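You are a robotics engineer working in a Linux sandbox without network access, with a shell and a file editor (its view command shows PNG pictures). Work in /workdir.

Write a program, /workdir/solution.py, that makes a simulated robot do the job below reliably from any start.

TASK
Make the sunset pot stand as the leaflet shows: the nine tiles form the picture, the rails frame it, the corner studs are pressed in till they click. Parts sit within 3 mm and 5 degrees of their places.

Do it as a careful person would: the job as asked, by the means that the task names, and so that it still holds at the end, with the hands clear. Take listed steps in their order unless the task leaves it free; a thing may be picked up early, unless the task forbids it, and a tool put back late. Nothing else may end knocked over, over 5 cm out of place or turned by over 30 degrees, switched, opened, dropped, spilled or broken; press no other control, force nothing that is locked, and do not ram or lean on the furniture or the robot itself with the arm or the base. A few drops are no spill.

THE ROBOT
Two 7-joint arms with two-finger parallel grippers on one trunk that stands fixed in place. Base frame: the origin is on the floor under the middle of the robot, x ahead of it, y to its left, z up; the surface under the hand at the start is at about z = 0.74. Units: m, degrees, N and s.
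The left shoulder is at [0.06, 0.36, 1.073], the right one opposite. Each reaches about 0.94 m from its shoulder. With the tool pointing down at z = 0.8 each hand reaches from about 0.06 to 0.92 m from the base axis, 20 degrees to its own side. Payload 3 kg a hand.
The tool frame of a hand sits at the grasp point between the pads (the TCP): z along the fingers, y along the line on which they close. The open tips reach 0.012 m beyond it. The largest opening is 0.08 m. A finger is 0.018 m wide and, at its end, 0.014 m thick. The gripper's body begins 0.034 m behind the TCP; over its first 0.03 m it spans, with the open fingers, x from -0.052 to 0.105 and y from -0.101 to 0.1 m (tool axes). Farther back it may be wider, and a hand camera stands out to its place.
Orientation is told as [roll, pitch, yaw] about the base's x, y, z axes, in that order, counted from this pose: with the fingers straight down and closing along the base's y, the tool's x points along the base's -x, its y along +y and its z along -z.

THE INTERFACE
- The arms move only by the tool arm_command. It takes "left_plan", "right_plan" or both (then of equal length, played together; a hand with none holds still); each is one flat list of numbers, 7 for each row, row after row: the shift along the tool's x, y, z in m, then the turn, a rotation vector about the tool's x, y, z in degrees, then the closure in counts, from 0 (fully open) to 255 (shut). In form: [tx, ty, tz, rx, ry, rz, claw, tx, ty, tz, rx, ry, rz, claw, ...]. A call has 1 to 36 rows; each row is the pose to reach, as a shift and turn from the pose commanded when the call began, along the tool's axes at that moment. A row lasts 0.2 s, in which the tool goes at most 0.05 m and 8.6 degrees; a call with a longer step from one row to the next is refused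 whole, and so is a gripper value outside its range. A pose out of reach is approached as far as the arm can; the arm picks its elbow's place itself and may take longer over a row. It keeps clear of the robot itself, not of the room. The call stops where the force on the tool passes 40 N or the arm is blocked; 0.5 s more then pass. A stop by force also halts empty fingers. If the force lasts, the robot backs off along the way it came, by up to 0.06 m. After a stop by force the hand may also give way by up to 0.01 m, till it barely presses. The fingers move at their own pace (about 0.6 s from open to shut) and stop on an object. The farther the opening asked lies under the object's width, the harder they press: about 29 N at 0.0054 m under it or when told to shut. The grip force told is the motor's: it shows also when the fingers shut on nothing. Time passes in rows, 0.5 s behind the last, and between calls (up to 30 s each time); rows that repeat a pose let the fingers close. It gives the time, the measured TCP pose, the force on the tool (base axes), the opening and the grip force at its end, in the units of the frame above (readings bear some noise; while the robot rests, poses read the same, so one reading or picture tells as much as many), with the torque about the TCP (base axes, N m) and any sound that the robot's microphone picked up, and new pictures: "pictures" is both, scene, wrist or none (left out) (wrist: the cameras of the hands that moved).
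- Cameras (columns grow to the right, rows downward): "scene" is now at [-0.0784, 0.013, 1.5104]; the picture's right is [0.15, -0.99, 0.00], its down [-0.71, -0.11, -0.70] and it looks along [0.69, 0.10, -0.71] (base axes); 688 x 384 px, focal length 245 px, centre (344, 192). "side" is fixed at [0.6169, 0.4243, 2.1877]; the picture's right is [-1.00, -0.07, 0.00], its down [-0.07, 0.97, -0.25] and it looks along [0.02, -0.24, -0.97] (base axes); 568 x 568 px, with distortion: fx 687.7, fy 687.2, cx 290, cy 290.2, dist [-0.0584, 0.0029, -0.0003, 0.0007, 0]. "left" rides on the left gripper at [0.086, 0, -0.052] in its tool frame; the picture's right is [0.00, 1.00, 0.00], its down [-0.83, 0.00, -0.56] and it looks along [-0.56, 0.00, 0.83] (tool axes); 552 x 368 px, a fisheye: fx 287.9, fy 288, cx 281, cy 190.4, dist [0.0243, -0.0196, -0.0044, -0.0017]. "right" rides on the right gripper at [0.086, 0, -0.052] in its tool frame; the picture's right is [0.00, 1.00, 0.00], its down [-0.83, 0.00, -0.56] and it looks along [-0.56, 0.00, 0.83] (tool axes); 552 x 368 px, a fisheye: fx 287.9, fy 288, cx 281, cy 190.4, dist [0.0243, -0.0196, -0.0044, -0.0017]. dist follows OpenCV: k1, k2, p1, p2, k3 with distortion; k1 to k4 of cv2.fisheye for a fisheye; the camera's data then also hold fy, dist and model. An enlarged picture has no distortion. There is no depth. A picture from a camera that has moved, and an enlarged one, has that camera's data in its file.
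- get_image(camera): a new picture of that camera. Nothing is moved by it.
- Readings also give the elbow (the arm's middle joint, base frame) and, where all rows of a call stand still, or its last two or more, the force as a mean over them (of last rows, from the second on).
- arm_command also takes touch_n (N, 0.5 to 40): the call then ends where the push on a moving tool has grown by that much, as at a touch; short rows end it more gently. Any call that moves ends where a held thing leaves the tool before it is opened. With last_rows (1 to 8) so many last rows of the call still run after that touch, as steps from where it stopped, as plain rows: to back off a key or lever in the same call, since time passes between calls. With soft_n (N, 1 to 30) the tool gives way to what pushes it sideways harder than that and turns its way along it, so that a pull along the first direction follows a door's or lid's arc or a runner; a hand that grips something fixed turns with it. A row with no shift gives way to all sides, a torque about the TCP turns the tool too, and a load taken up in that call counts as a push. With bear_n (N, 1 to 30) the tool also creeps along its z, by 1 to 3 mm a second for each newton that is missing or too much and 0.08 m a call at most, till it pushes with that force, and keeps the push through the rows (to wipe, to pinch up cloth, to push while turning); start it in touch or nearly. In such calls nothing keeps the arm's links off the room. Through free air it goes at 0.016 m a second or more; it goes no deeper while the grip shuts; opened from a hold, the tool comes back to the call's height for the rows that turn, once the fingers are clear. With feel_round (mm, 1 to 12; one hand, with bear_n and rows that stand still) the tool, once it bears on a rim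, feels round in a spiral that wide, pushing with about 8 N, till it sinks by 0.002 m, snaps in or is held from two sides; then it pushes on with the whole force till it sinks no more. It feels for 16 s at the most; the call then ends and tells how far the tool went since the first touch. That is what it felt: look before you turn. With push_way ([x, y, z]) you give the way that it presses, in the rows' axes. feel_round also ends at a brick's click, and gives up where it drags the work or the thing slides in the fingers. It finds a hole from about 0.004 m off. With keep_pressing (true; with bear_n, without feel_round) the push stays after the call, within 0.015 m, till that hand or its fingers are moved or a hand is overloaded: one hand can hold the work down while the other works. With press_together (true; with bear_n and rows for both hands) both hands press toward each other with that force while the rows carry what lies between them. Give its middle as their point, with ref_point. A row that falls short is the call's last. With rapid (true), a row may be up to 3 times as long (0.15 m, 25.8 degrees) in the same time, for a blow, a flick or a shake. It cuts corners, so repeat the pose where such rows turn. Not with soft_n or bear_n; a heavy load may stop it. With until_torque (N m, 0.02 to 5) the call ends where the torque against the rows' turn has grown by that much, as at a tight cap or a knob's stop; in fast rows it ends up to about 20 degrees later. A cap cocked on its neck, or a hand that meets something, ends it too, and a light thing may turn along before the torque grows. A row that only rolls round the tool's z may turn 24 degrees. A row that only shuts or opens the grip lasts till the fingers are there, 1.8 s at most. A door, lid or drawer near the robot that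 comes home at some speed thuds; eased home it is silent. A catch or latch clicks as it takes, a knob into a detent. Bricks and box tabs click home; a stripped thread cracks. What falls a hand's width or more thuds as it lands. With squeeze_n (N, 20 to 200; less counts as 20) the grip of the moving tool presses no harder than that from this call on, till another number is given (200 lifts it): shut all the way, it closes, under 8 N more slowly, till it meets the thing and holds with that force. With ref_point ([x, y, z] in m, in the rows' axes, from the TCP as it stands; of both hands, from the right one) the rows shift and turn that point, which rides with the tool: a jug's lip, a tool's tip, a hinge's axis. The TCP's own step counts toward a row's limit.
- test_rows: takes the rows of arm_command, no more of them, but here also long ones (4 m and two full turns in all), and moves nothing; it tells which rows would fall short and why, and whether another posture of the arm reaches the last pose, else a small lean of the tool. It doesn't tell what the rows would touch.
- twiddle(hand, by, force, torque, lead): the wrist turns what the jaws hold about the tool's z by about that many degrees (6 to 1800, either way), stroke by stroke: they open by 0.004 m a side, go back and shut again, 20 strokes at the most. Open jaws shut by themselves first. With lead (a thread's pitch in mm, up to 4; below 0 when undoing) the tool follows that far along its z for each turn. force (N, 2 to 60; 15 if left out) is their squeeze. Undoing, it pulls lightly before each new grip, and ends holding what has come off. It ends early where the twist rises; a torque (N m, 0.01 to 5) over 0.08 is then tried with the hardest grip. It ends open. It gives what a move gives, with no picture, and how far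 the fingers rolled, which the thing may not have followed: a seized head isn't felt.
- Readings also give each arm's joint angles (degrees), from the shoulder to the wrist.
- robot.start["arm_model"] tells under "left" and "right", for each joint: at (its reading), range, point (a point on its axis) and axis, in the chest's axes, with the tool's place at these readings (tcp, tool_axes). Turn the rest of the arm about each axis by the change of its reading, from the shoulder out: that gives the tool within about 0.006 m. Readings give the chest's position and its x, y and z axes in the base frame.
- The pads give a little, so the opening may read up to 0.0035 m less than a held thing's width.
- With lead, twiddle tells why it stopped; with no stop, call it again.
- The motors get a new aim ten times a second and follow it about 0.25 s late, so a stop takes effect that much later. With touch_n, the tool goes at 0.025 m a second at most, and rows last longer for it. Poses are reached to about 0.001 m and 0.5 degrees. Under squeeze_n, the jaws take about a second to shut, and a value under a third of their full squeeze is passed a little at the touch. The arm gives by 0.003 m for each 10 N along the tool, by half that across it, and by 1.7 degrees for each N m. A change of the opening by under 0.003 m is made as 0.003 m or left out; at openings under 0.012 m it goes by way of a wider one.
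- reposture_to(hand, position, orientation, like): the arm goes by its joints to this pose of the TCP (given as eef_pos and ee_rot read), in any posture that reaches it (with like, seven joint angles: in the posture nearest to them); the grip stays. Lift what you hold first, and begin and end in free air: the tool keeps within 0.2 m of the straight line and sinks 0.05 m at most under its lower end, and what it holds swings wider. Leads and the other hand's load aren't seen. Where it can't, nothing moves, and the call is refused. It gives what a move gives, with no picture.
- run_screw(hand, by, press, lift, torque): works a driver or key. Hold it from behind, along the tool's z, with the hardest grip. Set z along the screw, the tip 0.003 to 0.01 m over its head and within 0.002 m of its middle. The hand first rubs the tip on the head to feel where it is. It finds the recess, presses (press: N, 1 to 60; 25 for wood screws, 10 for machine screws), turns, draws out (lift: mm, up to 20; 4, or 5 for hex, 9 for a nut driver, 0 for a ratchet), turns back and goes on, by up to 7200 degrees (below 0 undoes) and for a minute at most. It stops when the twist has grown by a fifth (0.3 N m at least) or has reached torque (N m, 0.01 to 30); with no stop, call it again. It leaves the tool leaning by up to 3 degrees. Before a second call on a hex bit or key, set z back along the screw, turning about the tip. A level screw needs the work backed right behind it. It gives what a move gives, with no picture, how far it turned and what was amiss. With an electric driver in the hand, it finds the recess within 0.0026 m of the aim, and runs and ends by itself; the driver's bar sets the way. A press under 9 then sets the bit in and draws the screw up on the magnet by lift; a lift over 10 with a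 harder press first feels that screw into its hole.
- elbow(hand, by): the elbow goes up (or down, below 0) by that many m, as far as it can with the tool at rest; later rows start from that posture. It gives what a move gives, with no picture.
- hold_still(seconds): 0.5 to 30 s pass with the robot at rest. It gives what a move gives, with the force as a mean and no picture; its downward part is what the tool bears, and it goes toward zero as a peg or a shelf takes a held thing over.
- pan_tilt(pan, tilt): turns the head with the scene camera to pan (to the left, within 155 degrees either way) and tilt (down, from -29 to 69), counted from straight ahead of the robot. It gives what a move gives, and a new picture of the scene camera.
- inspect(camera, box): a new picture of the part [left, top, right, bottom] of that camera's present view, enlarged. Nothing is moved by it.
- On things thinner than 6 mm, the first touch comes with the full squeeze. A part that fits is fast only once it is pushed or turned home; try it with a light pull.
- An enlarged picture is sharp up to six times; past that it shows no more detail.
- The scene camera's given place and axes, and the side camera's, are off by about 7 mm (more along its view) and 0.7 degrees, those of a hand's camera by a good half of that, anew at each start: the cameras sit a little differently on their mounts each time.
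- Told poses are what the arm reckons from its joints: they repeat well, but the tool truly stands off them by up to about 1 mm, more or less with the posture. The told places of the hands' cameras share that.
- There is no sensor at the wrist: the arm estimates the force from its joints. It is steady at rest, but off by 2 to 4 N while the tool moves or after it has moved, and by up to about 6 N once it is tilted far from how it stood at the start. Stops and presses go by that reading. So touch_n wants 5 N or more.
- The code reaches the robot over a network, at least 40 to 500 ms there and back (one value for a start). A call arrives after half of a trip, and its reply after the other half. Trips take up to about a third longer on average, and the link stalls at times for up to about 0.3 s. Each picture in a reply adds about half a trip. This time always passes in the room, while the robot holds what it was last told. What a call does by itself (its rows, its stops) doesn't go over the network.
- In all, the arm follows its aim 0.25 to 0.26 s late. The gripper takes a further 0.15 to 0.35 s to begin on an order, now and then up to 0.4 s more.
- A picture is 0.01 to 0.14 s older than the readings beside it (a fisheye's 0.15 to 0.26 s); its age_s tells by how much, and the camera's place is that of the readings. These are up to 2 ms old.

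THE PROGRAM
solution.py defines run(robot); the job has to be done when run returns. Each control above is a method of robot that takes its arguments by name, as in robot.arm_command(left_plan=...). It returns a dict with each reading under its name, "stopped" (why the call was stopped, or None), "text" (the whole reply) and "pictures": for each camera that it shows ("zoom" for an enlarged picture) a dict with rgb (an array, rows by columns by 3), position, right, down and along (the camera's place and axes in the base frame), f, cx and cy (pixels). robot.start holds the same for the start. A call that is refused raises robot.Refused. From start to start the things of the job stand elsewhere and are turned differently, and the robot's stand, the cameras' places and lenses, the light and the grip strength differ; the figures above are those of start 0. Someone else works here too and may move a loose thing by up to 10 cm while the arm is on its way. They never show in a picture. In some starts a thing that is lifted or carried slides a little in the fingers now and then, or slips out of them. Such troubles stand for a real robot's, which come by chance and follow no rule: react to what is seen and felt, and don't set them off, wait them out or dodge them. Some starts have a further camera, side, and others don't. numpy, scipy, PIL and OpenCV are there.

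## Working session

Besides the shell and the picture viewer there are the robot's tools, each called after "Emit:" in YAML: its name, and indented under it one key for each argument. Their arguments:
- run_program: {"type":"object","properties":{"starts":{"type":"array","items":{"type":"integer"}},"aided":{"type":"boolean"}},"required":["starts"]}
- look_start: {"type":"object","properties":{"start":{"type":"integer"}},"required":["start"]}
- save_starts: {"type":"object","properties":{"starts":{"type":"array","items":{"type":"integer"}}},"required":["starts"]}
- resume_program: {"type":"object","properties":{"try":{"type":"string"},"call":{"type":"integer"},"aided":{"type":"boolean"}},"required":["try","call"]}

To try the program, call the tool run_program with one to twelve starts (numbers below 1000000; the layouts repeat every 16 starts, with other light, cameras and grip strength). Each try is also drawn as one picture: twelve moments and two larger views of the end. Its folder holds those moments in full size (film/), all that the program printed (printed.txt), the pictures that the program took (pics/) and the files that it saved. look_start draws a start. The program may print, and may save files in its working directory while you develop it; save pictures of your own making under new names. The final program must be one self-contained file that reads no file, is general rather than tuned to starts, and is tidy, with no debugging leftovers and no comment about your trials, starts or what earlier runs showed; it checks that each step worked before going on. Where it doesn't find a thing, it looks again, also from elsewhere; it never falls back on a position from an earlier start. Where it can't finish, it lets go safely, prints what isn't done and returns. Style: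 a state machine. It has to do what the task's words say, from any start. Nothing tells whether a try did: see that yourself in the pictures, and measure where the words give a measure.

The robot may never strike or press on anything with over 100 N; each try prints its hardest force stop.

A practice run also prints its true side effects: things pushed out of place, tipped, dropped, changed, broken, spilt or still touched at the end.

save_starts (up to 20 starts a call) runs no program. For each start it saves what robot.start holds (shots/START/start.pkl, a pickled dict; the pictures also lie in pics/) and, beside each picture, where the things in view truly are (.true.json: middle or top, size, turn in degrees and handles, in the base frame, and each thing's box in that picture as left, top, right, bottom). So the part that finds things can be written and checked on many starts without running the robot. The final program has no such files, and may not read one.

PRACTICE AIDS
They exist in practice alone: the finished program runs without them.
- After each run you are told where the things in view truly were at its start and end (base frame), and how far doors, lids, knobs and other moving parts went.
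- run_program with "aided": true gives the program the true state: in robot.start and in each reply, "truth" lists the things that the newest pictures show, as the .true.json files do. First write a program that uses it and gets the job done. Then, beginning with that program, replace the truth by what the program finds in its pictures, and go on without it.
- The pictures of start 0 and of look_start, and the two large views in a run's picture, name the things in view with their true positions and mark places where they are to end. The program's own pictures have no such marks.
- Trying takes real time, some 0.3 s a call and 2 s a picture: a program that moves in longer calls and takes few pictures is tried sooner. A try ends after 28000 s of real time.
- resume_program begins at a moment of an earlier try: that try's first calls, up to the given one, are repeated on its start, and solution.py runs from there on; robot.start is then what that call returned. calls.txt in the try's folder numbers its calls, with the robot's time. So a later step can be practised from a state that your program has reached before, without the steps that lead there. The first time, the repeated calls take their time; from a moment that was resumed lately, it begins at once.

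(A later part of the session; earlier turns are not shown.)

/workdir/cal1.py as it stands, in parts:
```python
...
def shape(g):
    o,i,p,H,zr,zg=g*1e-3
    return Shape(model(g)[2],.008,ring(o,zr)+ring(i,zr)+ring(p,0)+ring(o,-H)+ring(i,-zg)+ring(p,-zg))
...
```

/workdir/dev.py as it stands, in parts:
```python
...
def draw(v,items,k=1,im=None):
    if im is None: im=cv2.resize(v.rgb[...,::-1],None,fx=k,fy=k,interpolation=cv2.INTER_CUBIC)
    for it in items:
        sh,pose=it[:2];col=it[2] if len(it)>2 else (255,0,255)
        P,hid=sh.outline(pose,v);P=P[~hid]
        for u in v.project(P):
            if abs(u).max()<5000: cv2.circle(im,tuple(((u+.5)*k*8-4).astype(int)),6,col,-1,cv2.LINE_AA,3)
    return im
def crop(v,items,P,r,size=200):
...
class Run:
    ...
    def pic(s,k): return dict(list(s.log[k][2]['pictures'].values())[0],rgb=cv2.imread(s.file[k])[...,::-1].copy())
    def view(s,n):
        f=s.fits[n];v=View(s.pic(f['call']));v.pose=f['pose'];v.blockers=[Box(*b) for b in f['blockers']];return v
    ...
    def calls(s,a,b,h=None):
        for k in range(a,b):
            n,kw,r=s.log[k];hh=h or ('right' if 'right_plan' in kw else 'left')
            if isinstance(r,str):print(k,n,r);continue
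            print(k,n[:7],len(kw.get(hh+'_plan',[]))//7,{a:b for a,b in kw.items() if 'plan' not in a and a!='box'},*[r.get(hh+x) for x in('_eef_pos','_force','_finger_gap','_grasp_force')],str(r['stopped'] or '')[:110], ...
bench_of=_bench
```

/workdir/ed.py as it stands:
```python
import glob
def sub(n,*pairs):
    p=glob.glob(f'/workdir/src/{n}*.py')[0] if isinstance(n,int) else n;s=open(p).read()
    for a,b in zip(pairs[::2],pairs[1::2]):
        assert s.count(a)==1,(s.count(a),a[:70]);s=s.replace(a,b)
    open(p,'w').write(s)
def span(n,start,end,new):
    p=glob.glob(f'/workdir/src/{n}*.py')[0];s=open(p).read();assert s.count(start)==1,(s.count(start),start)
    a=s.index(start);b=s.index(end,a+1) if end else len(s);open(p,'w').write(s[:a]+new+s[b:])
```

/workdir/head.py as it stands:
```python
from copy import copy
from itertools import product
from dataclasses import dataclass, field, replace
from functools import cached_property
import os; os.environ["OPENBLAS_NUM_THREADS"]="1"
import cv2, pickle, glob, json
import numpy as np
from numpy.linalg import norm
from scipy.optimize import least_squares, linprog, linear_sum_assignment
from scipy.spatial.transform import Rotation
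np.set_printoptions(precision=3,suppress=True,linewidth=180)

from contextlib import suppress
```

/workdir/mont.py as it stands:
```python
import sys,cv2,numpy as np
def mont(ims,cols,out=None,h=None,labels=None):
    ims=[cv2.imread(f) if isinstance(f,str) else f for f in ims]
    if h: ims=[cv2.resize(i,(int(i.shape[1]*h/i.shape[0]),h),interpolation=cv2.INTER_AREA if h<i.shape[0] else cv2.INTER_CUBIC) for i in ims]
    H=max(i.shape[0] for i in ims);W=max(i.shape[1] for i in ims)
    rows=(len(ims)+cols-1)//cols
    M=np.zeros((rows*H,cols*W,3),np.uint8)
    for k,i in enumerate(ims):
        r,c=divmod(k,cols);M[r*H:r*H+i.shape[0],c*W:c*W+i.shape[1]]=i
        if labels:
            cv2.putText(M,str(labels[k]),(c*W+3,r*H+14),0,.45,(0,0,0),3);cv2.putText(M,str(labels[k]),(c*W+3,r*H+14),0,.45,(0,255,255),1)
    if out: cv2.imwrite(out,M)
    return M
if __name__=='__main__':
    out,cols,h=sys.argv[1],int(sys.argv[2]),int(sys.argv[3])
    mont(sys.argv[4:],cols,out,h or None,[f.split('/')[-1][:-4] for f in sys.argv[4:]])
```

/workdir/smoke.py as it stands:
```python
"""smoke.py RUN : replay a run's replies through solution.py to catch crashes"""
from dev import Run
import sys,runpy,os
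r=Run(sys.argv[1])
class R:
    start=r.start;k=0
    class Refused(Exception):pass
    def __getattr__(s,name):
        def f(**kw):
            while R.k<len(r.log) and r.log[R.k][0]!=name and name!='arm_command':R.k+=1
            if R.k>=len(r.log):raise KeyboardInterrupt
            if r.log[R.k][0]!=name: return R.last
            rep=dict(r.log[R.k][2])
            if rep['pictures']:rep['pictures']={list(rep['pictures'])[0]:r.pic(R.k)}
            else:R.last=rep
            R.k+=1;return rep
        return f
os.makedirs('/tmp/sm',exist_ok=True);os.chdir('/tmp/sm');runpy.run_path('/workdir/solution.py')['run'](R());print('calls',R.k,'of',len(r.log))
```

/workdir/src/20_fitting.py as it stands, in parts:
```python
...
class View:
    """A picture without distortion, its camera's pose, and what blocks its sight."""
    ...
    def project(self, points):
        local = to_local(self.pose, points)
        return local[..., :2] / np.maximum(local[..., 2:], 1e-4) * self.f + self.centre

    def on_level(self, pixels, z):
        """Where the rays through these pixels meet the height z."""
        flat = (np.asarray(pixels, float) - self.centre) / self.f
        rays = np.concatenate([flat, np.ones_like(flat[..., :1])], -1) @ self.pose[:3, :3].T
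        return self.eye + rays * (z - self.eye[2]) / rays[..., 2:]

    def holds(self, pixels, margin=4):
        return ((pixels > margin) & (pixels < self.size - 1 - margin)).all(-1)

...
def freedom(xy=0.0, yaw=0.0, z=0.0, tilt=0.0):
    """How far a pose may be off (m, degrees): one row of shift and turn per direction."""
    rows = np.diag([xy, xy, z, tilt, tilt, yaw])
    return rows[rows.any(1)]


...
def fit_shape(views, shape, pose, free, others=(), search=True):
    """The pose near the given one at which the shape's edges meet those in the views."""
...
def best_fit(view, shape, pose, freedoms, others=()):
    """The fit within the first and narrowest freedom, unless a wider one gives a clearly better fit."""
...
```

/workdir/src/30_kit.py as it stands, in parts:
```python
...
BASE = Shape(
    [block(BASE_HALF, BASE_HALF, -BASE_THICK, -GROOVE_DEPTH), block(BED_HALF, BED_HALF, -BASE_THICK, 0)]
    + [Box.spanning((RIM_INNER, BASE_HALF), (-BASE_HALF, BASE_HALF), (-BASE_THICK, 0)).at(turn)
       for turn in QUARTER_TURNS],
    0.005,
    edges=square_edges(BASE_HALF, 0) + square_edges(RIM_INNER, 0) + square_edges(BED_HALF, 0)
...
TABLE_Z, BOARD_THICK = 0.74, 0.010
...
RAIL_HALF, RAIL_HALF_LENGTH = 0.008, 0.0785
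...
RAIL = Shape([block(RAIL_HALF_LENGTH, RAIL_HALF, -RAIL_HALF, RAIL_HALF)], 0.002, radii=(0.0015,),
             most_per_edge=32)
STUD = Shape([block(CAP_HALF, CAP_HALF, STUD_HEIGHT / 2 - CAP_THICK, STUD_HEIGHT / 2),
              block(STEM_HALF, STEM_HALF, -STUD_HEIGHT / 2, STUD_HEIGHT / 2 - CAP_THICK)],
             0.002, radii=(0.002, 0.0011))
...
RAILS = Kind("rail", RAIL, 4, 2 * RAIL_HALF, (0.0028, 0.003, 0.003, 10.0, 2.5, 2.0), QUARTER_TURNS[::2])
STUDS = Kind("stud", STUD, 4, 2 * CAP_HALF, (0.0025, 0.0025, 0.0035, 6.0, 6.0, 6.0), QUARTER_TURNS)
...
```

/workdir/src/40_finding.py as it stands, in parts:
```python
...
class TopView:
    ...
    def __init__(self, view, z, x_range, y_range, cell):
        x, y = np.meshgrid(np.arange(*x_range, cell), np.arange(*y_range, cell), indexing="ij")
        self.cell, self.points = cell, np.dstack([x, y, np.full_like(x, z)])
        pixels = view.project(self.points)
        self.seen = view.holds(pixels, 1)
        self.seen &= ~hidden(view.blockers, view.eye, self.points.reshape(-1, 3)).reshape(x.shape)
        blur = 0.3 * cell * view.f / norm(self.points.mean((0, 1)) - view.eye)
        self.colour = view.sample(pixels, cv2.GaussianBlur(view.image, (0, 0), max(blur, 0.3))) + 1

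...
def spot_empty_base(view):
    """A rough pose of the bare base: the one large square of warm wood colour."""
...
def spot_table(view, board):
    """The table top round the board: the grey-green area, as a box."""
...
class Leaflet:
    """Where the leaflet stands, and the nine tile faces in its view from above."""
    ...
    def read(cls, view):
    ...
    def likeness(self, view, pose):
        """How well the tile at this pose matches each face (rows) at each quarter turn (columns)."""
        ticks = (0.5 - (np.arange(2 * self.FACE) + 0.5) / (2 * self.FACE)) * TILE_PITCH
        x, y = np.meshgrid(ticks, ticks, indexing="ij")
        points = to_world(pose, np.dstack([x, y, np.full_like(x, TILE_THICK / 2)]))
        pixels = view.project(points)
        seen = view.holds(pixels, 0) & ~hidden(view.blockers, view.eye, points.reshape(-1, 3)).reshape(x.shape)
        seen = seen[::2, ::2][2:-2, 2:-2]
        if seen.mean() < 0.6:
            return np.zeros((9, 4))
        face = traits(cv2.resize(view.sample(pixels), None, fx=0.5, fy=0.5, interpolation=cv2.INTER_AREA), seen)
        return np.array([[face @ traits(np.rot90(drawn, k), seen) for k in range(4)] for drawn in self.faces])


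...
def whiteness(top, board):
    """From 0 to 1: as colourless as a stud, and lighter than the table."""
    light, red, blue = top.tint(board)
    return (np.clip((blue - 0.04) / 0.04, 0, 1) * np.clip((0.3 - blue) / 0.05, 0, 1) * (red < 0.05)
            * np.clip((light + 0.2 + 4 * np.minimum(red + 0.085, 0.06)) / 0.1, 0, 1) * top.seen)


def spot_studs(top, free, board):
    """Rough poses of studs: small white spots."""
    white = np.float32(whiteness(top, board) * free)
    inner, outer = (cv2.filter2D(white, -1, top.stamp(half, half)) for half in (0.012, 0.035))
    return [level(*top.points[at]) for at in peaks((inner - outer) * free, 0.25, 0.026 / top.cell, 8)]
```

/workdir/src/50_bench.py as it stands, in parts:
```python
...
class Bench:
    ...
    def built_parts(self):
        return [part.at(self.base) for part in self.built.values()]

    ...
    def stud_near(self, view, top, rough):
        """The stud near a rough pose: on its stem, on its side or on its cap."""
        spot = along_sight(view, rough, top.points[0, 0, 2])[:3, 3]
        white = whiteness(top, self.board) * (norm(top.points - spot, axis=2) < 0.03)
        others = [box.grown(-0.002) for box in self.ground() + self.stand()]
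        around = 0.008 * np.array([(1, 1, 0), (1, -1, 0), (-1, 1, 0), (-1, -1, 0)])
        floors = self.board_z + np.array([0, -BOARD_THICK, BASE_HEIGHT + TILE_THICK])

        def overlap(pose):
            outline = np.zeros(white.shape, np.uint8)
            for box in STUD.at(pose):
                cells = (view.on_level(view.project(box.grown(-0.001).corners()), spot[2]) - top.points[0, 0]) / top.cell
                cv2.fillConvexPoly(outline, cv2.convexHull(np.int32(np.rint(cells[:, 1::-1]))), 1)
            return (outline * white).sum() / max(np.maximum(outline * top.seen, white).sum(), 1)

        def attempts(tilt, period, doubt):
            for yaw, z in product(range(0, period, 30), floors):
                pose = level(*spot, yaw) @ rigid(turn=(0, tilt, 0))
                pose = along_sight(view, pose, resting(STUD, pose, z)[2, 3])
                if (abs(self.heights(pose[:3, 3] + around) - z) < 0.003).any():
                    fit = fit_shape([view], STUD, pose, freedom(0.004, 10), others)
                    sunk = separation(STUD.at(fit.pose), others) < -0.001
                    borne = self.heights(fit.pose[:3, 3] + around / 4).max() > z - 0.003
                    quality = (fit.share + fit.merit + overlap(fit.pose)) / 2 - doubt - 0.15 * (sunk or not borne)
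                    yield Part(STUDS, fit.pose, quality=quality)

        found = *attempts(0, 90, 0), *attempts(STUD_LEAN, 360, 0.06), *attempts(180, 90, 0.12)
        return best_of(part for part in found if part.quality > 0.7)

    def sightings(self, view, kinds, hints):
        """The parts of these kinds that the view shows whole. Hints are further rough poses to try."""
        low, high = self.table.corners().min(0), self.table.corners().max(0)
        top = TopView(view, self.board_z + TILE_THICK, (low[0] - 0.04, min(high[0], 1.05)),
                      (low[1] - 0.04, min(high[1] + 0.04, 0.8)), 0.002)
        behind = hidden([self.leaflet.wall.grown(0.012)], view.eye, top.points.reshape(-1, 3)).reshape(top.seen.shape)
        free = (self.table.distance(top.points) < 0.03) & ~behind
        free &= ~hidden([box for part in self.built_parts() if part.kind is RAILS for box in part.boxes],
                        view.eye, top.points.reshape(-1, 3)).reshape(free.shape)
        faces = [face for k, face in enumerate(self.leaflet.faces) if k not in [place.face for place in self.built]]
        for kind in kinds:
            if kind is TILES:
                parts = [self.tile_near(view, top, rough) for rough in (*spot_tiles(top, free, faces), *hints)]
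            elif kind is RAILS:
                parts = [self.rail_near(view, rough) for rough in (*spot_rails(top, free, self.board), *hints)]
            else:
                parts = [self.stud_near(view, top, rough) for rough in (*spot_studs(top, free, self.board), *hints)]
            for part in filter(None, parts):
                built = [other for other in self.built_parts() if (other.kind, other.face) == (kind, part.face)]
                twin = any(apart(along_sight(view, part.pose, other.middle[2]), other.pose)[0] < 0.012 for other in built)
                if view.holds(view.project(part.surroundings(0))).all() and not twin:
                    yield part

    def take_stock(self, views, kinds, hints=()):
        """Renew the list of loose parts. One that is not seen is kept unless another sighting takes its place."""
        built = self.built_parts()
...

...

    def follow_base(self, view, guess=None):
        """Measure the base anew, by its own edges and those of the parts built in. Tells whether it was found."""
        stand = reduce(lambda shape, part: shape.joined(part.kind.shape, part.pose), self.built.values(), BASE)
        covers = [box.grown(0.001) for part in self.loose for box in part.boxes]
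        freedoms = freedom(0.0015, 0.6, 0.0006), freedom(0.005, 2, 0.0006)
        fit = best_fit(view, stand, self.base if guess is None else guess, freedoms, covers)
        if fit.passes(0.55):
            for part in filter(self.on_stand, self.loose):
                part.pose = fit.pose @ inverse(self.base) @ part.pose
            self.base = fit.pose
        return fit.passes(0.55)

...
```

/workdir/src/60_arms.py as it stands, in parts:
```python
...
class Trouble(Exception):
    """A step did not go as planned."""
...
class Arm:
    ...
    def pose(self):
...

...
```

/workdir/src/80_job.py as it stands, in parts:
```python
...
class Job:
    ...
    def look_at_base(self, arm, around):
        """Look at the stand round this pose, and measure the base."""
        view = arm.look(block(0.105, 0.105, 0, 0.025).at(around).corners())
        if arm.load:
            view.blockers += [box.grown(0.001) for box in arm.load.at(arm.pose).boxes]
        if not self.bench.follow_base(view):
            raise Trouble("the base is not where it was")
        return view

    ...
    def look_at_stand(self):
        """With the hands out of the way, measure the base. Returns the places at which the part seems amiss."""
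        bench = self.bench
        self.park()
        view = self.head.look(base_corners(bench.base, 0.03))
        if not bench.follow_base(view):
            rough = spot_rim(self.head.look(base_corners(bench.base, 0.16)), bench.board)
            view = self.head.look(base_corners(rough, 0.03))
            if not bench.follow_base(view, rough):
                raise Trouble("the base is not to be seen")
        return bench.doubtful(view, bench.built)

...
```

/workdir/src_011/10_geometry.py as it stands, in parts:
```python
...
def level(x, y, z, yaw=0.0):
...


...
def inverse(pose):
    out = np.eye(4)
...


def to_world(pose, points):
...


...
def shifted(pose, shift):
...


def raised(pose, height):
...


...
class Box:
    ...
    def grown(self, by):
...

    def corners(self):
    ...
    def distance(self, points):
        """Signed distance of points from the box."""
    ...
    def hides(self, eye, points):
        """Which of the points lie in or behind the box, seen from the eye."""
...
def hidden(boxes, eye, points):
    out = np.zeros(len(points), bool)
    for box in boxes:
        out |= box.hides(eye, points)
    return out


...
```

```bash
cd /workdir && cat > ts.py <<'E'
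from dev import *
import sys
def bench_from_survey(i):
    D=[d for d in glob.glob('runs/00[67]_start%d'%i)][0]
    L=pickle.load(open(D+'/log.pkl','rb'))
    v=View(L[5]['pic']);b=spot_empty_base(v)
    f=fit_shape([v],BASE,b,freedom(.005,1,.008,.7))
    B=level(.79,round(f.pose[1,3]/.05)*.05,.764)
    X=inverse(v.told)@B@inverse(f.pose)@v.told
    V=[View(l['pic'],X) for l in L[1:4]]
    bo=shifted(B,(-.045,0,-.014))
    lf=Leaflet.read(View(L[4]['pic'],X))
    tb=spot_table(View(L[0]['pic'],X),bo)
    return Bench(tb,bo,lf,B),V
def bench_from_run(n):
    R=Run(n);k=min(R.states);s=R.states[k];be=bench_of(s);be.loose=[]
    idx=[i for i in range(k) if R.log[i][0]=='inspect' and R.log[i][1]['camera']=='scene'][-4:-1]
    return be,[View(R.pic(i),s['mounts'][0]) for i in idx]
if __name__=='__main__':
  ims=[]
  for (be,V),P in ((bench_from_survey(1),(.552,-.1,.752)),(bench_from_run('014_start0'),(.788,-.391,.752))):
    orig=Bench.stud_near
    def spy(self,view,top,rough):
        r=orig(self,view,top,rough)
        if norm(rough[:2,3]-P[:2])<.03:
            print(rough[:3,3],r and (r.middle,r.quality))
            ims.append(crop(view,[(STUD,r.pose)] if r else [],np.array(P),.035,240))
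            w=whiteness(top,self.board);c=np.unravel_index(norm(top.points-rough[:3,3],axis=2).argmin(),w.shape)
            w=np.pad(w,18)[c[0]:c[0]+37,c[1]:c[1]+37][::-1,::-1]
            ims.append(cv2.cvtColor(cv2.resize(np.uint8(255*w),(240,240),interpolation=cv2.INTER_NEAREST),cv2.COLOR_GRAY2BGR))
        return r
    Bench.stud_near=spy
    be.take_stock(V,[STUDS]);print([(p.middle,round(p.quality,2)) for p in be.loose])
    Bench.stud_near=orig
  mont(ims,6,'v/m.png')
E
python3 ts.py
```

```text
[ 0.536 -0.098  0.76 ] (array([ 0.552, -0.101,  0.752]), np.float64(1.1679918330932866))
[(array([ 0.752, -0.206,  0.763]), np.float64(1.08)), (array([0.601, 0.058, 0.763]), np.float64(1.07)), (array([ 0.6  , -0.001,  0.763]), np.float64(1.05))]
[(array([ 0.735, -0.346,  0.762]), np.float64(1.03)), (array([0.642, 0.02 , 0.762]), np.float64(1.0)), (array([ 0.599, -0.318,  0.762]), np.float64(0.97))]
```

View /workdir/v/m.png

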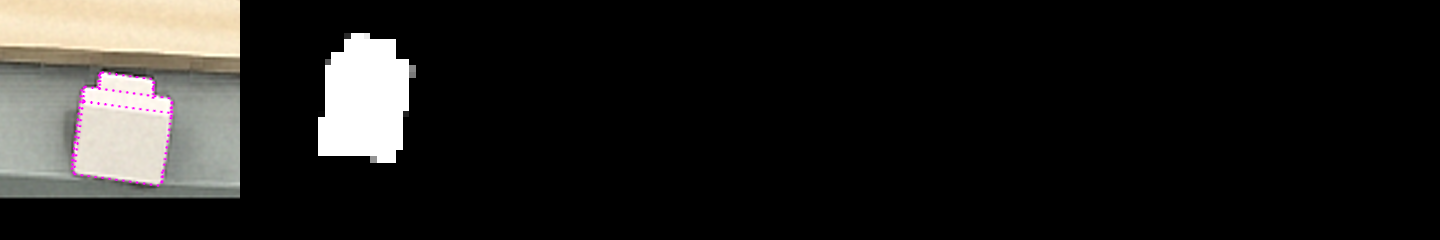

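```bash
cd /workdir && cat > /tmp/t.py <<'E'
import sys;sys.path.insert(0,'/workdir')
from ts import *
import dev
be,V=bench_from_run('014_start0')
print(be.table.corners().min(0),be.table.corners().max(0),be.board[:3,3])
ims=[]
o=dev.spot_studs
def spy(top,free,board):
    r=o(top,free,board);print([p[:2,3] for p in r])
    w=whiteness(top,board)
    im=np.uint8(np.clip(top.colour,0,255))[...,::-1].copy();im[~free]//=2;im[w>.5]=(255,0,255)
    ims.append(np.ascontiguousarray(im[::-1,::-1]))
    return r
dev.spot_studs=spy
be.take_stock(V,[STUDS])
mont(ims+[v.rgb[...,::-1] for v in V[2:]],2,'v/m.png',h=330)
E
python3 /tmp/t.py
```

```text
[ 0.52  -0.408  0.7  ] [1.246 0.672 0.74 ] [0.745 0.051 0.75 ]
[array([0.948, 0.188]), array([0.952, 0.67 ]), array([0.572, 0.684]), array([0.886, 0.316]), array([0.67, 0.69]), array([0.598, 0.686]), array([0.624, 0.684]), array([0.704, 0.612])]
[array([0.656, 0.02 ]), array([ 0.952, -0.198]), array([0.948, 0.192]), array([ 0.95 , -0.032]), array([0.948, 0.144]), array([ 0.95, -0.06]), array([0.95 , 0.066]), array([ 0.95 , -0.004])]
[array([ 0.612, -0.324]), array([ 0.744, -0.352]), array([0.656, 0.02 ]), array([ 0.952, -0.198]), array([0.948, 0.066]), array([ 0.95 , -0.074]), array([ 0.95 , -0.034]), array([ 0.95 , -0.006])]
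```

View /workdir/v/m.png

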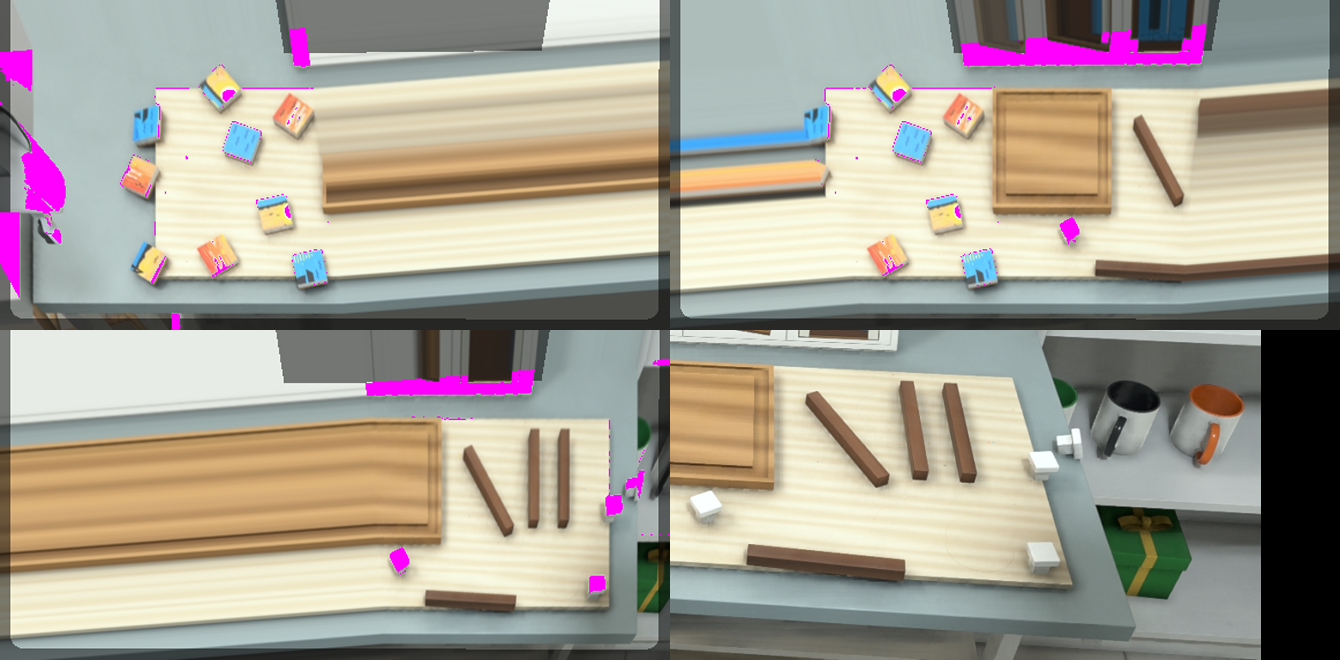

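```bash
cd /workdir && cat > /tmp/e.py <<'E'
import sys;sys.path.insert(0,'/workdir')
from ed import *
sub(40,'''        self.cell, self.points = cell, np.dstack([x, y, np.full_like(x, z)])
        pixels = view.project(self.points)
        self.seen = view.holds(pixels, 1)
        self.seen &= ~hidden(view.blockers, view.eye, self.points.reshape(-1, 3)).reshape(x.shape)
''','''        self.cell, self.points = cell, np.dstack([x, y, np.full_like(x, z)])
        pixels = view.project(self.points)
        self.seen = view.holds(pixels, 1) & ~hidden(view.blockers, view.eye, self.points)
''',
'''~hidden(view.blockers, view.eye, points.reshape(-1, 3)).reshape(x.shape)''','''~hidden(view.blockers, view.eye, points)''',
'''0.25, 0.026 / top.cell, 8)]''','''0.25, 0.026 / top.cell, 12)]''')
sub(10,'''    out = np.zeros(len(points), bool)''','''    out = np.zeros(points.shape[:-1], bool)''')
span(50,'''        behind = hidden([self.leaflet.wall.grown(0.012)]''','''        faces = [face for k''','''        rails = [box for part in self.built_parts() if part.kind is RAILS for box in part.boxes]
        free = self.table.distance(top.points) < 0.03
        free &= ~hidden([self.leaflet.wall.grown(0.012), *rails], view.eye, top.points)
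        paper = self.leaflet.wall.grown(0.004).hides(view.eye, view.on_level(view.project(top.points), TABLE_Z))
''')
sub(50,'''spot_studs(top, free, self.board)''','''spot_studs(top, free & ~paper, self.board)''',
'''part.quality > 0.7)''','''part.quality > 0.76)''',
'''    def follow_base(self, view, guess=None):''','''    def follow_base(self, view, guess, rise=0.0):''',
'''        freedoms = freedom(0.0015, 0.6, 0.0006), freedom(0.005, 2, 0.0006)
        fit = best_fit(view, stand, self.base if guess is None else guess, freedoms, covers)
''','''        fit = best_fit(view, stand, guess, (freedom(0.0015, 0.6, rise), freedom(0.005, 2, rise)), covers)
''')
sub(80,'''        if not self.bench.follow_base(view):
            raise Trouble("the base is not where it was")''','''        if not self.bench.follow_base(view, self.bench.base, rise=0.0006):
            raise Trouble("the base is not where it was")''',
'''        if not bench.follow_base(view):
            rough =''','''        if not bench.follow_base(view, raised(bench.base, self.home[2, 3] - bench.base[2, 3])):
            rough =''')
E
python3 /tmp/e.py && python3 ts.py && grep -n "choose\|sight" runs/014_start27/out.txt | grep -n -B1 "drag" | head; cat build.py
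```

```text
[ 0.536 -0.098  0.76 ] (array([ 0.552, -0.101,  0.752]), np.float64(1.1679918330932866))
[(array([ 0.752, -0.206,  0.763]), np.float64(1.08)), (array([0.601, 0.058, 0.763]), np.float64(1.07)), (array([ 0.6  , -0.001,  0.763]), np.float64(1.05))]
[ 0.788 -0.39   0.76 ] (array([ 0.788, -0.391,  0.751]), np.float64(1.0613243921302298))
[(array([ 0.788, -0.391,  0.751]), np.float64(1.06)), (array([ 0.735, -0.346,  0.762]), np.float64(1.03)), (array([0.642, 0.02 , 0.762]), np.float64(1.0)), (array([ 0.599, -0.318,  0.762]), np.float64(0.97))]
36-202:[359] t=657 real=659 choose 
37:203:[359] t=657 real=659 sight drag right rail None at [ 928.05 -287.54  748.26] tilt 0 lean 44 depth 0 open 0.000 cost 2.8 -> [ 934.23 -377.32  748.26]
38-211:[374] t=681 real=688 choose 
39:212:[374] t=681 real=688 sight drag right rail None at [ 928.31 -291.4   748.26] tilt 0 lean 44 depth 0 open 0.000 cost 3.8 -> [ 934.57 -381.18  748.26]
40-220:[389] t=720 real=724 choose 
41:221:[389] t=720 real=724 sight drag right rail None at [ 928.75 -291.14  748.26] tilt 0 lean 44 depth 0 open 0.000 cost 4.8 -> [ 935.19 -380.91  748.26]
42-229:[404] t=760 real=760 choose 
43:230:[404] t=760 real=760 sight drag right rail None at [ 928.71 -290.31  748.26] tilt 0 lean 44 depth 0 open 0.000 cost 5.8 -> [ 935.47 -380.05  748.26]
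44-238:[419] t=800 real=795 choose 
45:239:[419] t=800 real=795 sight drag right rail None at [ 929.07 -289.09  748.26] tilt 0 lean 44 depth 0 open 0.000 cost 6.8 -> [ 936.01 -378.82  748.26]
"""build.py [final] [resume RUN CALL] [stop EXPR] [exp FILE]"""
import sys,glob,re,pickle,zlib,base64
a=sys.argv[1:]
s=''.join(open(f).read() for f in sorted(glob.glob('/workdir/src/[0-9]*.py')))
if 'final' in a: s=''.join(l for l in s.splitlines(True) if not l.lstrip().startswith('DEBUG'))
else:
    R=None
    if 'resume' in a:
        i=a.index('resume');n=int(a[i+2]);st=pickle.load(open(glob.glob(f'/workdir/runs/{a[i+1]}')[0]+'/rec.pkl','rb'))['states'][n];print(st['state'])
        R=base64.b64encode(zlib.compress(pickle.dumps((n,st)))).decode()
    s+=open('/workdir/devtail.py').read()+f"RESUME={R!r}\nSTOP={a[a.index('stop')+1] if 'stop' in a else None!r}\n"
    if 'exp' in a: s+=open(a[a.index('exp')+1]).read()
compile(s,'solution.py','exec');open('/workdir/solution.py','w').write(s);print(s.count('\n'),'lines')
```

```bash
cd /workdir && python3 build.py && python3 smoke.py 014_start21 2>&1 | tail -3; tail -3 /tmp/sm/out.txt; python3 build.py resume '014_start27' 359 stop "sum('recover' in l for l in open('out.txt'))>3 or len(j.bench.built)>=13"
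```

```text
2219 lines
The pot stand is built; its parts are seen within 1.5 mm of their places.
calls 496 of 496
    base #143 d [0.11 0.56 0.  ] r [0.   0.   0.02] s 0.83 w 0.80 m 0.64 n 842
    FINAL [1.01 1.63 0.  ] 0.3428
>>> The pot stand is built; its parts are seen within 1.5 mm of their places.
choose
2219 lines
```

Emit:
resume_program:
  try: "014_start27"
  call: 359

```text
start 27: the program ran to its end; ended at 779 s after 72 calls; force stops 0; side effects: none; picture: runs/015_start27/film.png
truly, at the start (base frame, m): gull tile middle [0.744, 0.427, 0.745], turned 0.0 degrees; cloud tile middle [0.612, 0.207, 0.755], turned 129.0 degrees; flock tile middle [0.603, -0.048, 0.755], turned -160.0 degrees; shore tile middle [0.59, 0.331, 0.755], turned 10.0 degrees; sail tile middle [0.859, 0.142, 0.755], turned 15.0 degrees; sun tile middle [0.748, 0.115, 0.755], turned -2.0 degrees; bow tile middle [0.75, 0.275, 0.755], turned 103.0 degrees; stern tile middle [0.622, 0.063, 0.755], turned 51.0 degrees; wave tile middle [0.859, 0.233, 0.755], turned 2.0 degrees; frame rail middle [0.928, -0.287, 0.748], turned -86.0 degrees; frame rail middle [0.795, -0.262, 0.758], turned 0.0 degrees; frame rail middle [0.795, -0.314, 0.758], turned 0.0 degrees; frame rail middle [0.756, -0.366, 0.758], turned 0.0 degrees; corner stud middle [0.581, -0.169, 0.763], turned -122.0 degrees; corner stud middle [0.598, -0.34, 0.763], turned -172.0 degrees; corner stud middle [0.582, -0.397, 0.763], turned 128.0 degrees
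truly, at the end (base frame, m): gull tile middle [0.737, 0.003, 0.769], turned -90.0 degrees; cloud tile middle [0.737, -0.05, 0.769], turned -90.0 degrees; flock tile middle [0.737, -0.102, 0.769], turned -90.0 degrees; shore tile middle [0.684, 0.003, 0.769], turned -90.0 degrees; sail tile middle [0.684, -0.05, 0.769], turned -90.0 degrees; sun tile middle [0.684, -0.103, 0.769], turned -90.0 degrees; bow tile middle [0.631, 0.003, 0.769], turned -90.0 degrees; stern tile middle [0.631, -0.05, 0.769], turned -90.0 degrees; wave tile middle [0.631, -0.103, 0.769], turned -90.0 degrees; frame rail middle [0.772, -0.05, 0.768], turned -90.0 degrees; frame rail middle [0.684, -0.138, 0.768], turned 0.0 degrees; frame rail middle [0.596, -0.048, 0.768], turned 90.0 degrees; frame rail middle [0.686, 0.038, 0.768], turned 0.0 degrees; corner stud middle [0.597, -0.225, 0.763], turned -120.0 degrees; corner stud middle [0.598, -0.34, 0.763], turned -172.0 degrees; corner stud middle [0.582, -0.397, 0.763], turned 128.0 degrees
```

```bash
cd /workdir && cut -c1-170 runs/015_start27/out.txt
```

```text
[362] t=657 real=2 choose 
[362] t=657 real=3 sight drag right rail None at [ 928.05 -287.54  748.26] tilt 0 lean 44 depth 0 open 0.000 cost 2.8 -> [ 934.23 -377.32  748.26]
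    part #0 d [ 0.11  0.02 -1.12] r [ 0.02  2.62 -0.02] s 0.99 w 0.99 m 0.65 n 87
[364] t=663 real=6 drag 
    ! 367 stopped in row 9 (right hand): the force on the tool changed by as much as was asked; the  None
    press [0.9334, -0.3761, 0.7717] [-0.7, -0.1, 5.9] None
[369] t=679 real=19 check_part 
    part #1 d [-0.03  0.96  0.48] r [ 0.18 -0.41 -0.39] s 0.85 w 0.82 m 0.52 n 109
[371] t=681 real=21 choose 
[371] t=681 real=21 sight swing right rail None at [ 934.2  -376.36  748.75] tilt 0 lean 45 depth 0.0055 open 0.063 cost -3.7 -> [ 956.87 -369.84  748.93]
    part #2 d [ 0.04  0.29 -0.05] r [-0.38  3.04  0.07] s 0.98 w 1.00 m 0.69 n 132
[373] t=684 real=24 swing 
[379] t=696 real=31 check_part 
    part #3 d [ 2.96 -6.17  0.26] r [-0.76  2.06 -1.8 ] s 0.99 w 1.00 m 0.70 n 134
[381] t=698 real=33 choose 
[381] t=698 real=33 sight swing right rail None at [ 959.83 -376.    749.19] tilt 2 lean 44 depth 0.0055 open 0.046 cost -3.9 -> [ 978.09 -361.08  748.52]
    part #4 d [-0.23  0.03 -0.39] r [-0.82  1.77  0.02] s 0.98 w 1.00 m 0.70 n 132
[383] t=700 real=35 swing 
[389] t=711 real=40 check_part 
    part #5 d [3.14 0.16 0.66] r [ 0.13 -0.52  1.39] s 0.99 w 0.94 m 0.68 n 134
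[391] t=712 real=42 choose 
[391] t=712 real=46 sight carry right rail None at [ 981.23 -360.92  749.18] tilt 1 lean 45 depth 0.008 open 0.024 cost 10.6 -> [ 831.21 -311.16  758.26]
    part #6 d [-0.18  0.27  0.25] r [ 1.   -1.07 -0.02] s 0.85 w 0.81 m 0.59 n 134
[393] t=719 real=49 pick 
    look_at_load #7 d [0.33 0.07 0.44] r [-0.06  0.43  0.09] s 0.98 w 0.98 m 0.82 n 62
[398] t=726 real=55 set_down 
    look_at_load #8 d [-0.02  0.18  0.01] r [-0.08  0.1   0.14] s 1.00 w 1.00 m 0.92 n 62
[404] t=736 real=64 check_part 
    part #9 d [ 0.49  0.32 -0.46] r [ 0.93 -1.11  0.13] s 0.98 w 1.00 m 0.79 n 132
[406] t=738 real=66 choose 
[406] t=738 real=66 sight carry right rail None at [ 831.91 -311.01  758.99] tilt 2 lean 2 depth 0.004 open 0.030 cost 1.6 -> the far rail
    part #10 d [-0.39  0.01 -0.46] r [-0.01  0.41 -0.04] s 0.98 w 0.88 m 0.77 n 105
[408] t=741 real=68 pick 
    look_at_load #11 d [ 0.61 -0.04 -0.35] r [-0.04  0.16 -0.18] s 0.95 w 0.94 m 0.81 n 82
[414] t=749 real=75 fit_in 
    base #12 d [-0.69 -0.   -0.16] r [0.   0.   0.01] s 0.82 w 0.76 m 0.66 n 231
    look_at_load #13 d [ 0.08 -0.02  0.01] r [-0.03 -0.05  0.02] s 0.95 w 0.94 m 0.79 n 82
    off [ 0.38 -0.2   0.28] [-0.23  0.22 -0.42] [-1.4, 0.8, 0.0] 0.0032
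[426] t=768 real=92 press_home 
    ! 430 stopped in row 11 (right hand): the force on the tool changed by as much as was asked; the None
    proud -0.2541 0.0
    proud -0.2541
[431] t=779 real=100 check_stand 
```

View /workdir/runs/015_start27/film.png

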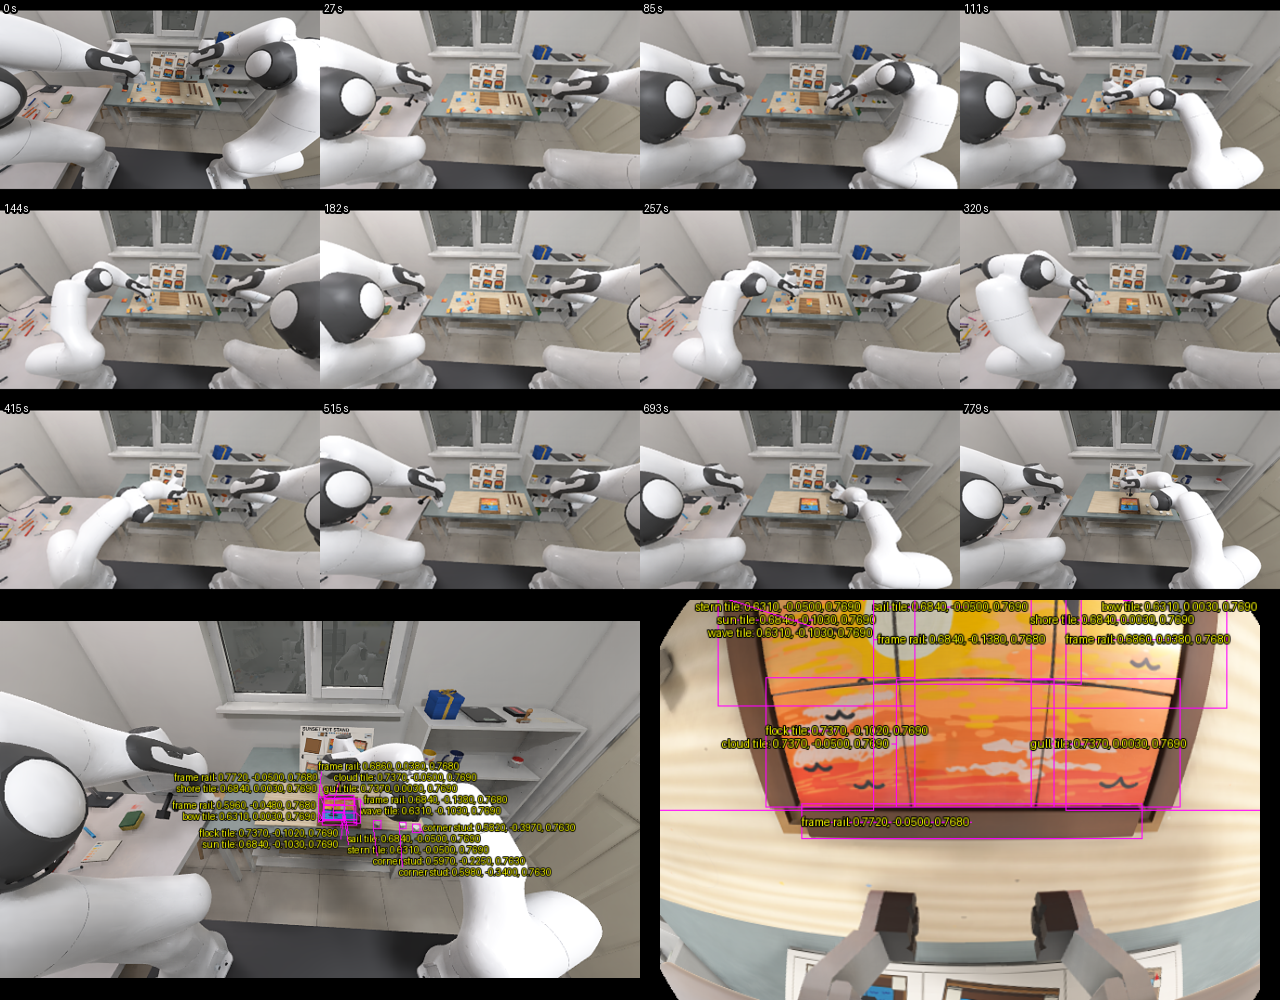

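```bash
cd /workdir; sed -n '140,203p' runs/014_start27/out.txt | cut -c1-160
```

```text
[255] t=480 real=505 check_stand 
    base #69 d [0.11 0.37 0.18] r [0.   0.   0.04] s 0.85 w 0.81 m 0.65 n 472
[257] t=481 real=507 choose 
[257] t=481 real=507 sight carry left tile 6 at [751.12 274.8  755.26] tilt 0 lean 0 depth 0.0045 open 0.066 cost 2.4 -> the near left tile
    part #71 d [-1.24  0.11 -0.4 ] r [ 0.17 -0.33 -0.07] s 0.98 w 0.97 m 0.83 n 127
[259] t=484 real=510 pick 
    look_at_load #72 d [-0.39  0.   -0.37] r [0.02 0.07 0.02] s 1.00 w 1.00 m 0.85 n 107
[264] t=492 real=516 fit_in 
    base #73 d [ 0.25 -0.08  0.02] r [0.   0.   0.11] s 0.75 w 0.65 m 0.58 n 271
    look_at_load #74 d [ 0.12 -0.02 -0.1 ] r [-0.02  0.11 -0.02] s 0.98 w 0.99 m 0.82 n 107
    off [-0.21  0.12  0.79] [-0.03  0.26 -0.05] [0.5, 0.5, 0.1] 0.006
[272] t=508 real=532 check_stand 
    base #75 d [-0.02 -0.12 -0.21] r [ 0.    0.   -0.07] s 0.84 w 0.79 m 0.67 n 479
[274] t=509 real=533 choose 
[274] t=509 real=534 sight carry right rail None at [ 755.94 -366.22  758.26] tilt 0 lean 0 depth 0.004 open 0.030 cost 1.6 -> the left rail
    part #77 d [0.65 0.45 0.35] r [-1.5  -0.13 -0.09] s 0.99 w 0.94 m 0.82 n 138
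[278] t=521 real=541 pick 
    look_at_load #78 d [0.56 0.01 0.71] r [-0.03  0.36  0.09] s 1.00 w 1.00 m 0.86 n 81
[284] t=530 real=548 fit_in 
    base #79 d [0.23 0.33 0.67] r [ 0.    0.   -0.37] s 0.82 w 0.76 m 0.67 n 291
    look_at_load #80 d [ 0.03 -0.06 -0.13] r [-0.02  0.02 -0.06] s 0.96 w 0.88 m 0.75 n 81
    off [-0.44 -0.32 -0.53] [ 0.24 -0.06 -0.05] [-0.2, -0.1, -0.7] 0.0024
[295] t=548 real=564 press_home 
    ! 299 stopped in row 10 (right hand): the force on the tool changed by as much as was asked; the None
    proud 0.1593 0.0
    proud 0.1593
[300] t=559 real=572 check_stand 
    base #81 d [-0.32 -0.28  0.06] r [0.   0.   0.05] s 0.73 w 0.73 m 0.59 n 387
[302] t=560 real=574 choose 
[302] t=560 real=574 sight carry right rail None at [ 794.99 -314.3   758.26] tilt 0 lean 0 depth 0.004 open 0.030 cost 1.7 -> the near rail
    part #83 d [0.33 0.28 0.62] r [-1.75 -0.1  -0.05] s 1.00 w 1.00 m 0.81 n 138
[304] t=565 real=577 pick 
    look_at_load #84 d [0.14 0.01 0.19] r [-0.04  0.25 -0.03] s 0.99 w 0.98 m 0.82 n 82
[309] t=572 real=583 fit_in 
    base #85 d [ 0.53 -0.04 -0.24] r [0.   0.   0.01] s 0.92 w 0.90 m 0.70 n 284
    look_at_load #86 d [ 0.04 -0.07  0.08] r [-0.04 -0.04 -0.05] s 1.00 w 1.00 m 0.83 n 82
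    off [-0.2   0.43  0.17] [-0.03 -0.36 -0.2 ] [-3.7, 0.3, 0.8] 0.0028
[319] t=590 real=600 press_home 
    ! 323 stopped in row 10 (right hand): the force on the tool changed by as much as was asked; the None
    proud 0.038 0.0
    proud 0.038
[324] t=601 real=608 check_stand 
    base #87 d [-0.08  0.33  0.  ] r [0. 0. 0.] s 0.90 w 0.88 m 0.69 n 628
    check the near rail #88 d [0.22 1.42 0.  ] r [0.  0.  0.1] s 0.55 w 0.55 m 0.39 n 130
    base #89 d [ 0.17 -0.21  0.28] r [ 0.    0.   -0.02] s 0.92 w 0.92 m 0.71 n 588
    check the near rail #90 d [0.05 1.47 0.  ] r [ 0.    0.   -0.02] s 0.57 w 0.52 m 0.44 n 130
    base #91 d [0.1  0.04 0.01] r [ 0.    0.   -0.01] s 0.79 w 0.81 m 0.63 n 499
[330] t=609 real=615 choose 
[330] t=609 real=615 sight carry right rail None at [ 795.17 -262.3   758.26] tilt 0 lean 0 depth 0.004 open 0.030 cost 1.6 -> the right rail
    part #93 d [0.8  0.25 0.03] r [-1.35  0.13 -0.05] s 0.95 w 1.00 m 0.77 n 138
[332] t=614 real=619 pick 
    look_at_load #94 d [0.46 0.02 0.05] r [-0.03 -0.    0.11] s 0.95 w 0.93 m 0.78 n 82
[338] t=623 real=626 fit_in 
    base #95 d [ 0.06  0.3  -0.13] r [0.   0.   0.11] s 0.83 w 0.78 m 0.66 n 305
    look_at_load #96 d [0.06 0.02 0.13] r [-0.01 -0.06  0.09] s 0.89 w 0.88 m 0.69 n 82
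    off [ 0.41 -0.18 -0.  ] [0.12 0.29 0.24] [-2.0, 1.0, 0.8] 0.0028
[352] t=644 real=649 press_home 
    ! 356 stopped in row 9 (right hand): the force on the tool changed by as much as was asked; the  None
    proud 0.0702 0.0
    proud 0.0702
[357] t=655 real=657 check_stand 
    base #97 d [0.26 0.05 0.49] r [ 0.    0.   -0.09] s 0.88 w 0.85 m 0.70 n 624
[359] t=657 real=659 choose 
[359] t=657 real=659 sight drag right rail None at [ 928.05 -287.54  748.26] tilt 0 lean 44 depth 0 open 0.000 cost 2.8 -> [ 934.23 -377.32  748.26]
```

```bash
cd /workdir && cat > railstat.py <<'E'
from dev import *
import sys
for D in sorted(sum((glob.glob('runs/'+p) for p in sys.argv[1:]),[])):
    R=Run(D.split('/')[1]);seen=set();last=None;out=[]
    for n,f in enumerate(R.fits):
        if f['tag']=='look_at_load' and f['shape']=='RAIL': last=f
        if f['tag'].startswith('check') and f['shape']=='RAIL' and f['tag'] not in seen and last:
            seen.add(f['tag']);k=last['call'];cam=R.log[k][1]['camera'];r=R.log[k][2]
            yaw=r[cam+'_ee_rot'][2];tx=-np.array([np.cos(np.radians(yaw)),np.sin(np.radians(yaw)),0])
            d=(f['fit'][:3,3]-f['prior'][:3,3])*1e3
            out.append(f"{f['tag'][10:-5]:5s} {cam[0]} yaw{yaw:5.0f} gx{last['fit'][0,3]*1e3:4.0f} along(toolx) {d@tx:5.2f} s{f['share']:.2f}")
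    print(D,*out,sep='\n   ')
E
python3 railstat.py '014*' '015*'
```

```text
Traceback (most recent call last):
  File "/workdir/railstat.py", line 9, in <module>
    yaw=r[cam+'_ee_rot'][2];tx=-np.array([np.cos(np.radians(yaw)),np.sin(np.radians(yaw)),0])
        ~^^^^^^^^^^^^^^^
KeyError: 'right_ee_rot'
```

```bash
cd /workdir && sed -i "s/r=R.log\[k\]\[2\]$/r=R.log[k-1][2]/" railstat.py && python3 railstat.py '014*' '015*'
```

```text
runs/014_start0
   left  r yaw   -0 gx -19 along(toolx)  0.23 s0.87
   near  r yaw   89 gx   0 along(toolx) -0.51 s0.90
   right r yaw   -0 gx  -0 along(toolx) -0.15 s0.72
   far   l yaw  -90 gx -19 along(toolx)  0.36 s0.89
runs/014_start21
   left  r yaw    0 gx   0 along(toolx)  0.15 s0.92
   near  r yaw   90 gx   0 along(toolx) -0.29 s0.67
   right r yaw    0 gx  -0 along(toolx) -0.42 s0.72
   far   r yaw   90 gx -10 along(toolx) -0.31 s0.88
runs/014_start23
   near  r yaw   90 gx  -0 along(toolx) -0.11 s0.58
   right r yaw    0 gx  -0 along(toolx) -1.53 s0.84
   left  l yaw  180 gx   1 along(toolx)  0.53 s0.72
   far   l yaw  -90 gx   0 along(toolx) -0.04 s0.87
runs/014_start25
   left  r yaw    0 gx -20 along(toolx) -0.09 s0.81
   near  r yaw   90 gx  -0 along(toolx)  0.05 s0.60
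   right r yaw   -0 gx  -0 along(toolx) -0.25 s0.77
   far   l yaw  -90 gx  -0 along(toolx) -0.17 s0.86
runs/014_start27
   left  r yaw   -0 gx   1 along(toolx) -1.37 s0.90
   near  r yaw   90 gx   0 along(toolx) -1.42 s0.55
   right r yaw   -0 gx   1 along(toolx) -0.14 s0.74
runs/014_start33
   left  l yaw    0 gx   1 along(toolx) -0.36 s0.89
   near  r yaw   90 gx  -1 along(toolx)  0.60 s0.66
   right r yaw    0 gx  -0 along(toolx)  0.12 s0.75
   far   l yaw  -90 gx  -0 along(toolx) -0.05 s0.90
runs/015_start27
```

```bash
cd /workdir && cat > /tmp/t.py <<'E'
import sys;sys.path.insert(0,'/workdir')
from dev import *
R=Run('014_start27');ims=[];L=[]
for n in (77,80,82,86,96):
    f=R.fits[n];v=R.view(n)
    ims.append(cv2.resize(draw(v,[(RAIL,f['fit'])]),(260,260),interpolation=cv2.INTER_AREA));L.append(str(n))
    for e in (1,-1):
        P=to_world(f['fit'],(e*RAIL_HALF_LENGTH,0,0))
        if v.holds(v.project(P)).all(): ims.append(crop(v,[(RAIL,f['fit'])],P,.018,260));L.append(f'{n} {e}')
mont(ims,6,'v/m.png',labels=L)
R.calls(286,302,'right')
E
python3 /tmp/t.py
```

```text
286 arm_com 5 {} [0.6856, 0.042, 0.8089] [-1.0, 1.1, 2.0] 0.015 20.4  
287 inspect 0 {'camera': 'right'} None None None None  
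288 arm_com 15 {'touch_n': 7} [0.6863, 0.038, 0.7909] [0.8, 1.1, 1.0] 0.015 20.1  
289 arm_com 2 {} [0.685, 0.0389, 0.7922] [-0.4, 0.5, 0.4] 0.015 20.1  
290 arm_com 2 {} [0.6867, 0.0382, 0.7906] [-0.5, 0.2, 0.1] 0.015 20.2  
291 arm_com 2 {} [0.6852, 0.0383, 0.7915] [0.8, 0.4, -0.6] 0.015 19.6  
292 arm_com 6 {} [0.6854, 0.0381, 0.7873] [-0.2, -0.1, -0.7] 0.015 20.0  
293 arm_com 2 {} [0.6861, 0.0383, 0.7876] [0.1, 0.8, 1.3] 0.023 0.0  
294 arm_com 3 {} [0.6856, 0.0384, 0.8275] [-0.3, 0.7, -0.9] 0.023 0.0  
295 arm_com 16 {} [0.686, 0.0383, 0.8137] [-1.6, 0.9, 1.1] 0.039 0.0  
296 arm_com 2 {} [0.6859, 0.0382, 0.8137] [-1.6, 1.0, 1.0] 0.039 0.1  
297 arm_com 3 {} [0.6849, 0.0388, 0.7971] [-0.9, 1.7, 0.6] 0.039 0.1  
298 arm_com 17 {'touch_n': 6} [0.686, 0.0382, 0.789] [-1.7, 0.6, 0.4] 0.039 0.0 stopped in row 10 (right hand): the force on the tool changed by as much as was asked; the commanded pose now  
299 arm_com 3 {} [0.6855, 0.0376, 0.8283] [1.1, -0.4, 1.7] 0.039 0.0  
300 arm_com 3 {} [0.6854, 0.0379, 0.8649] [-0.8, 1.9, 0.8] 0.0797 0.0  
301 inspect 0 {'camera': 'right'} None None None None  
```

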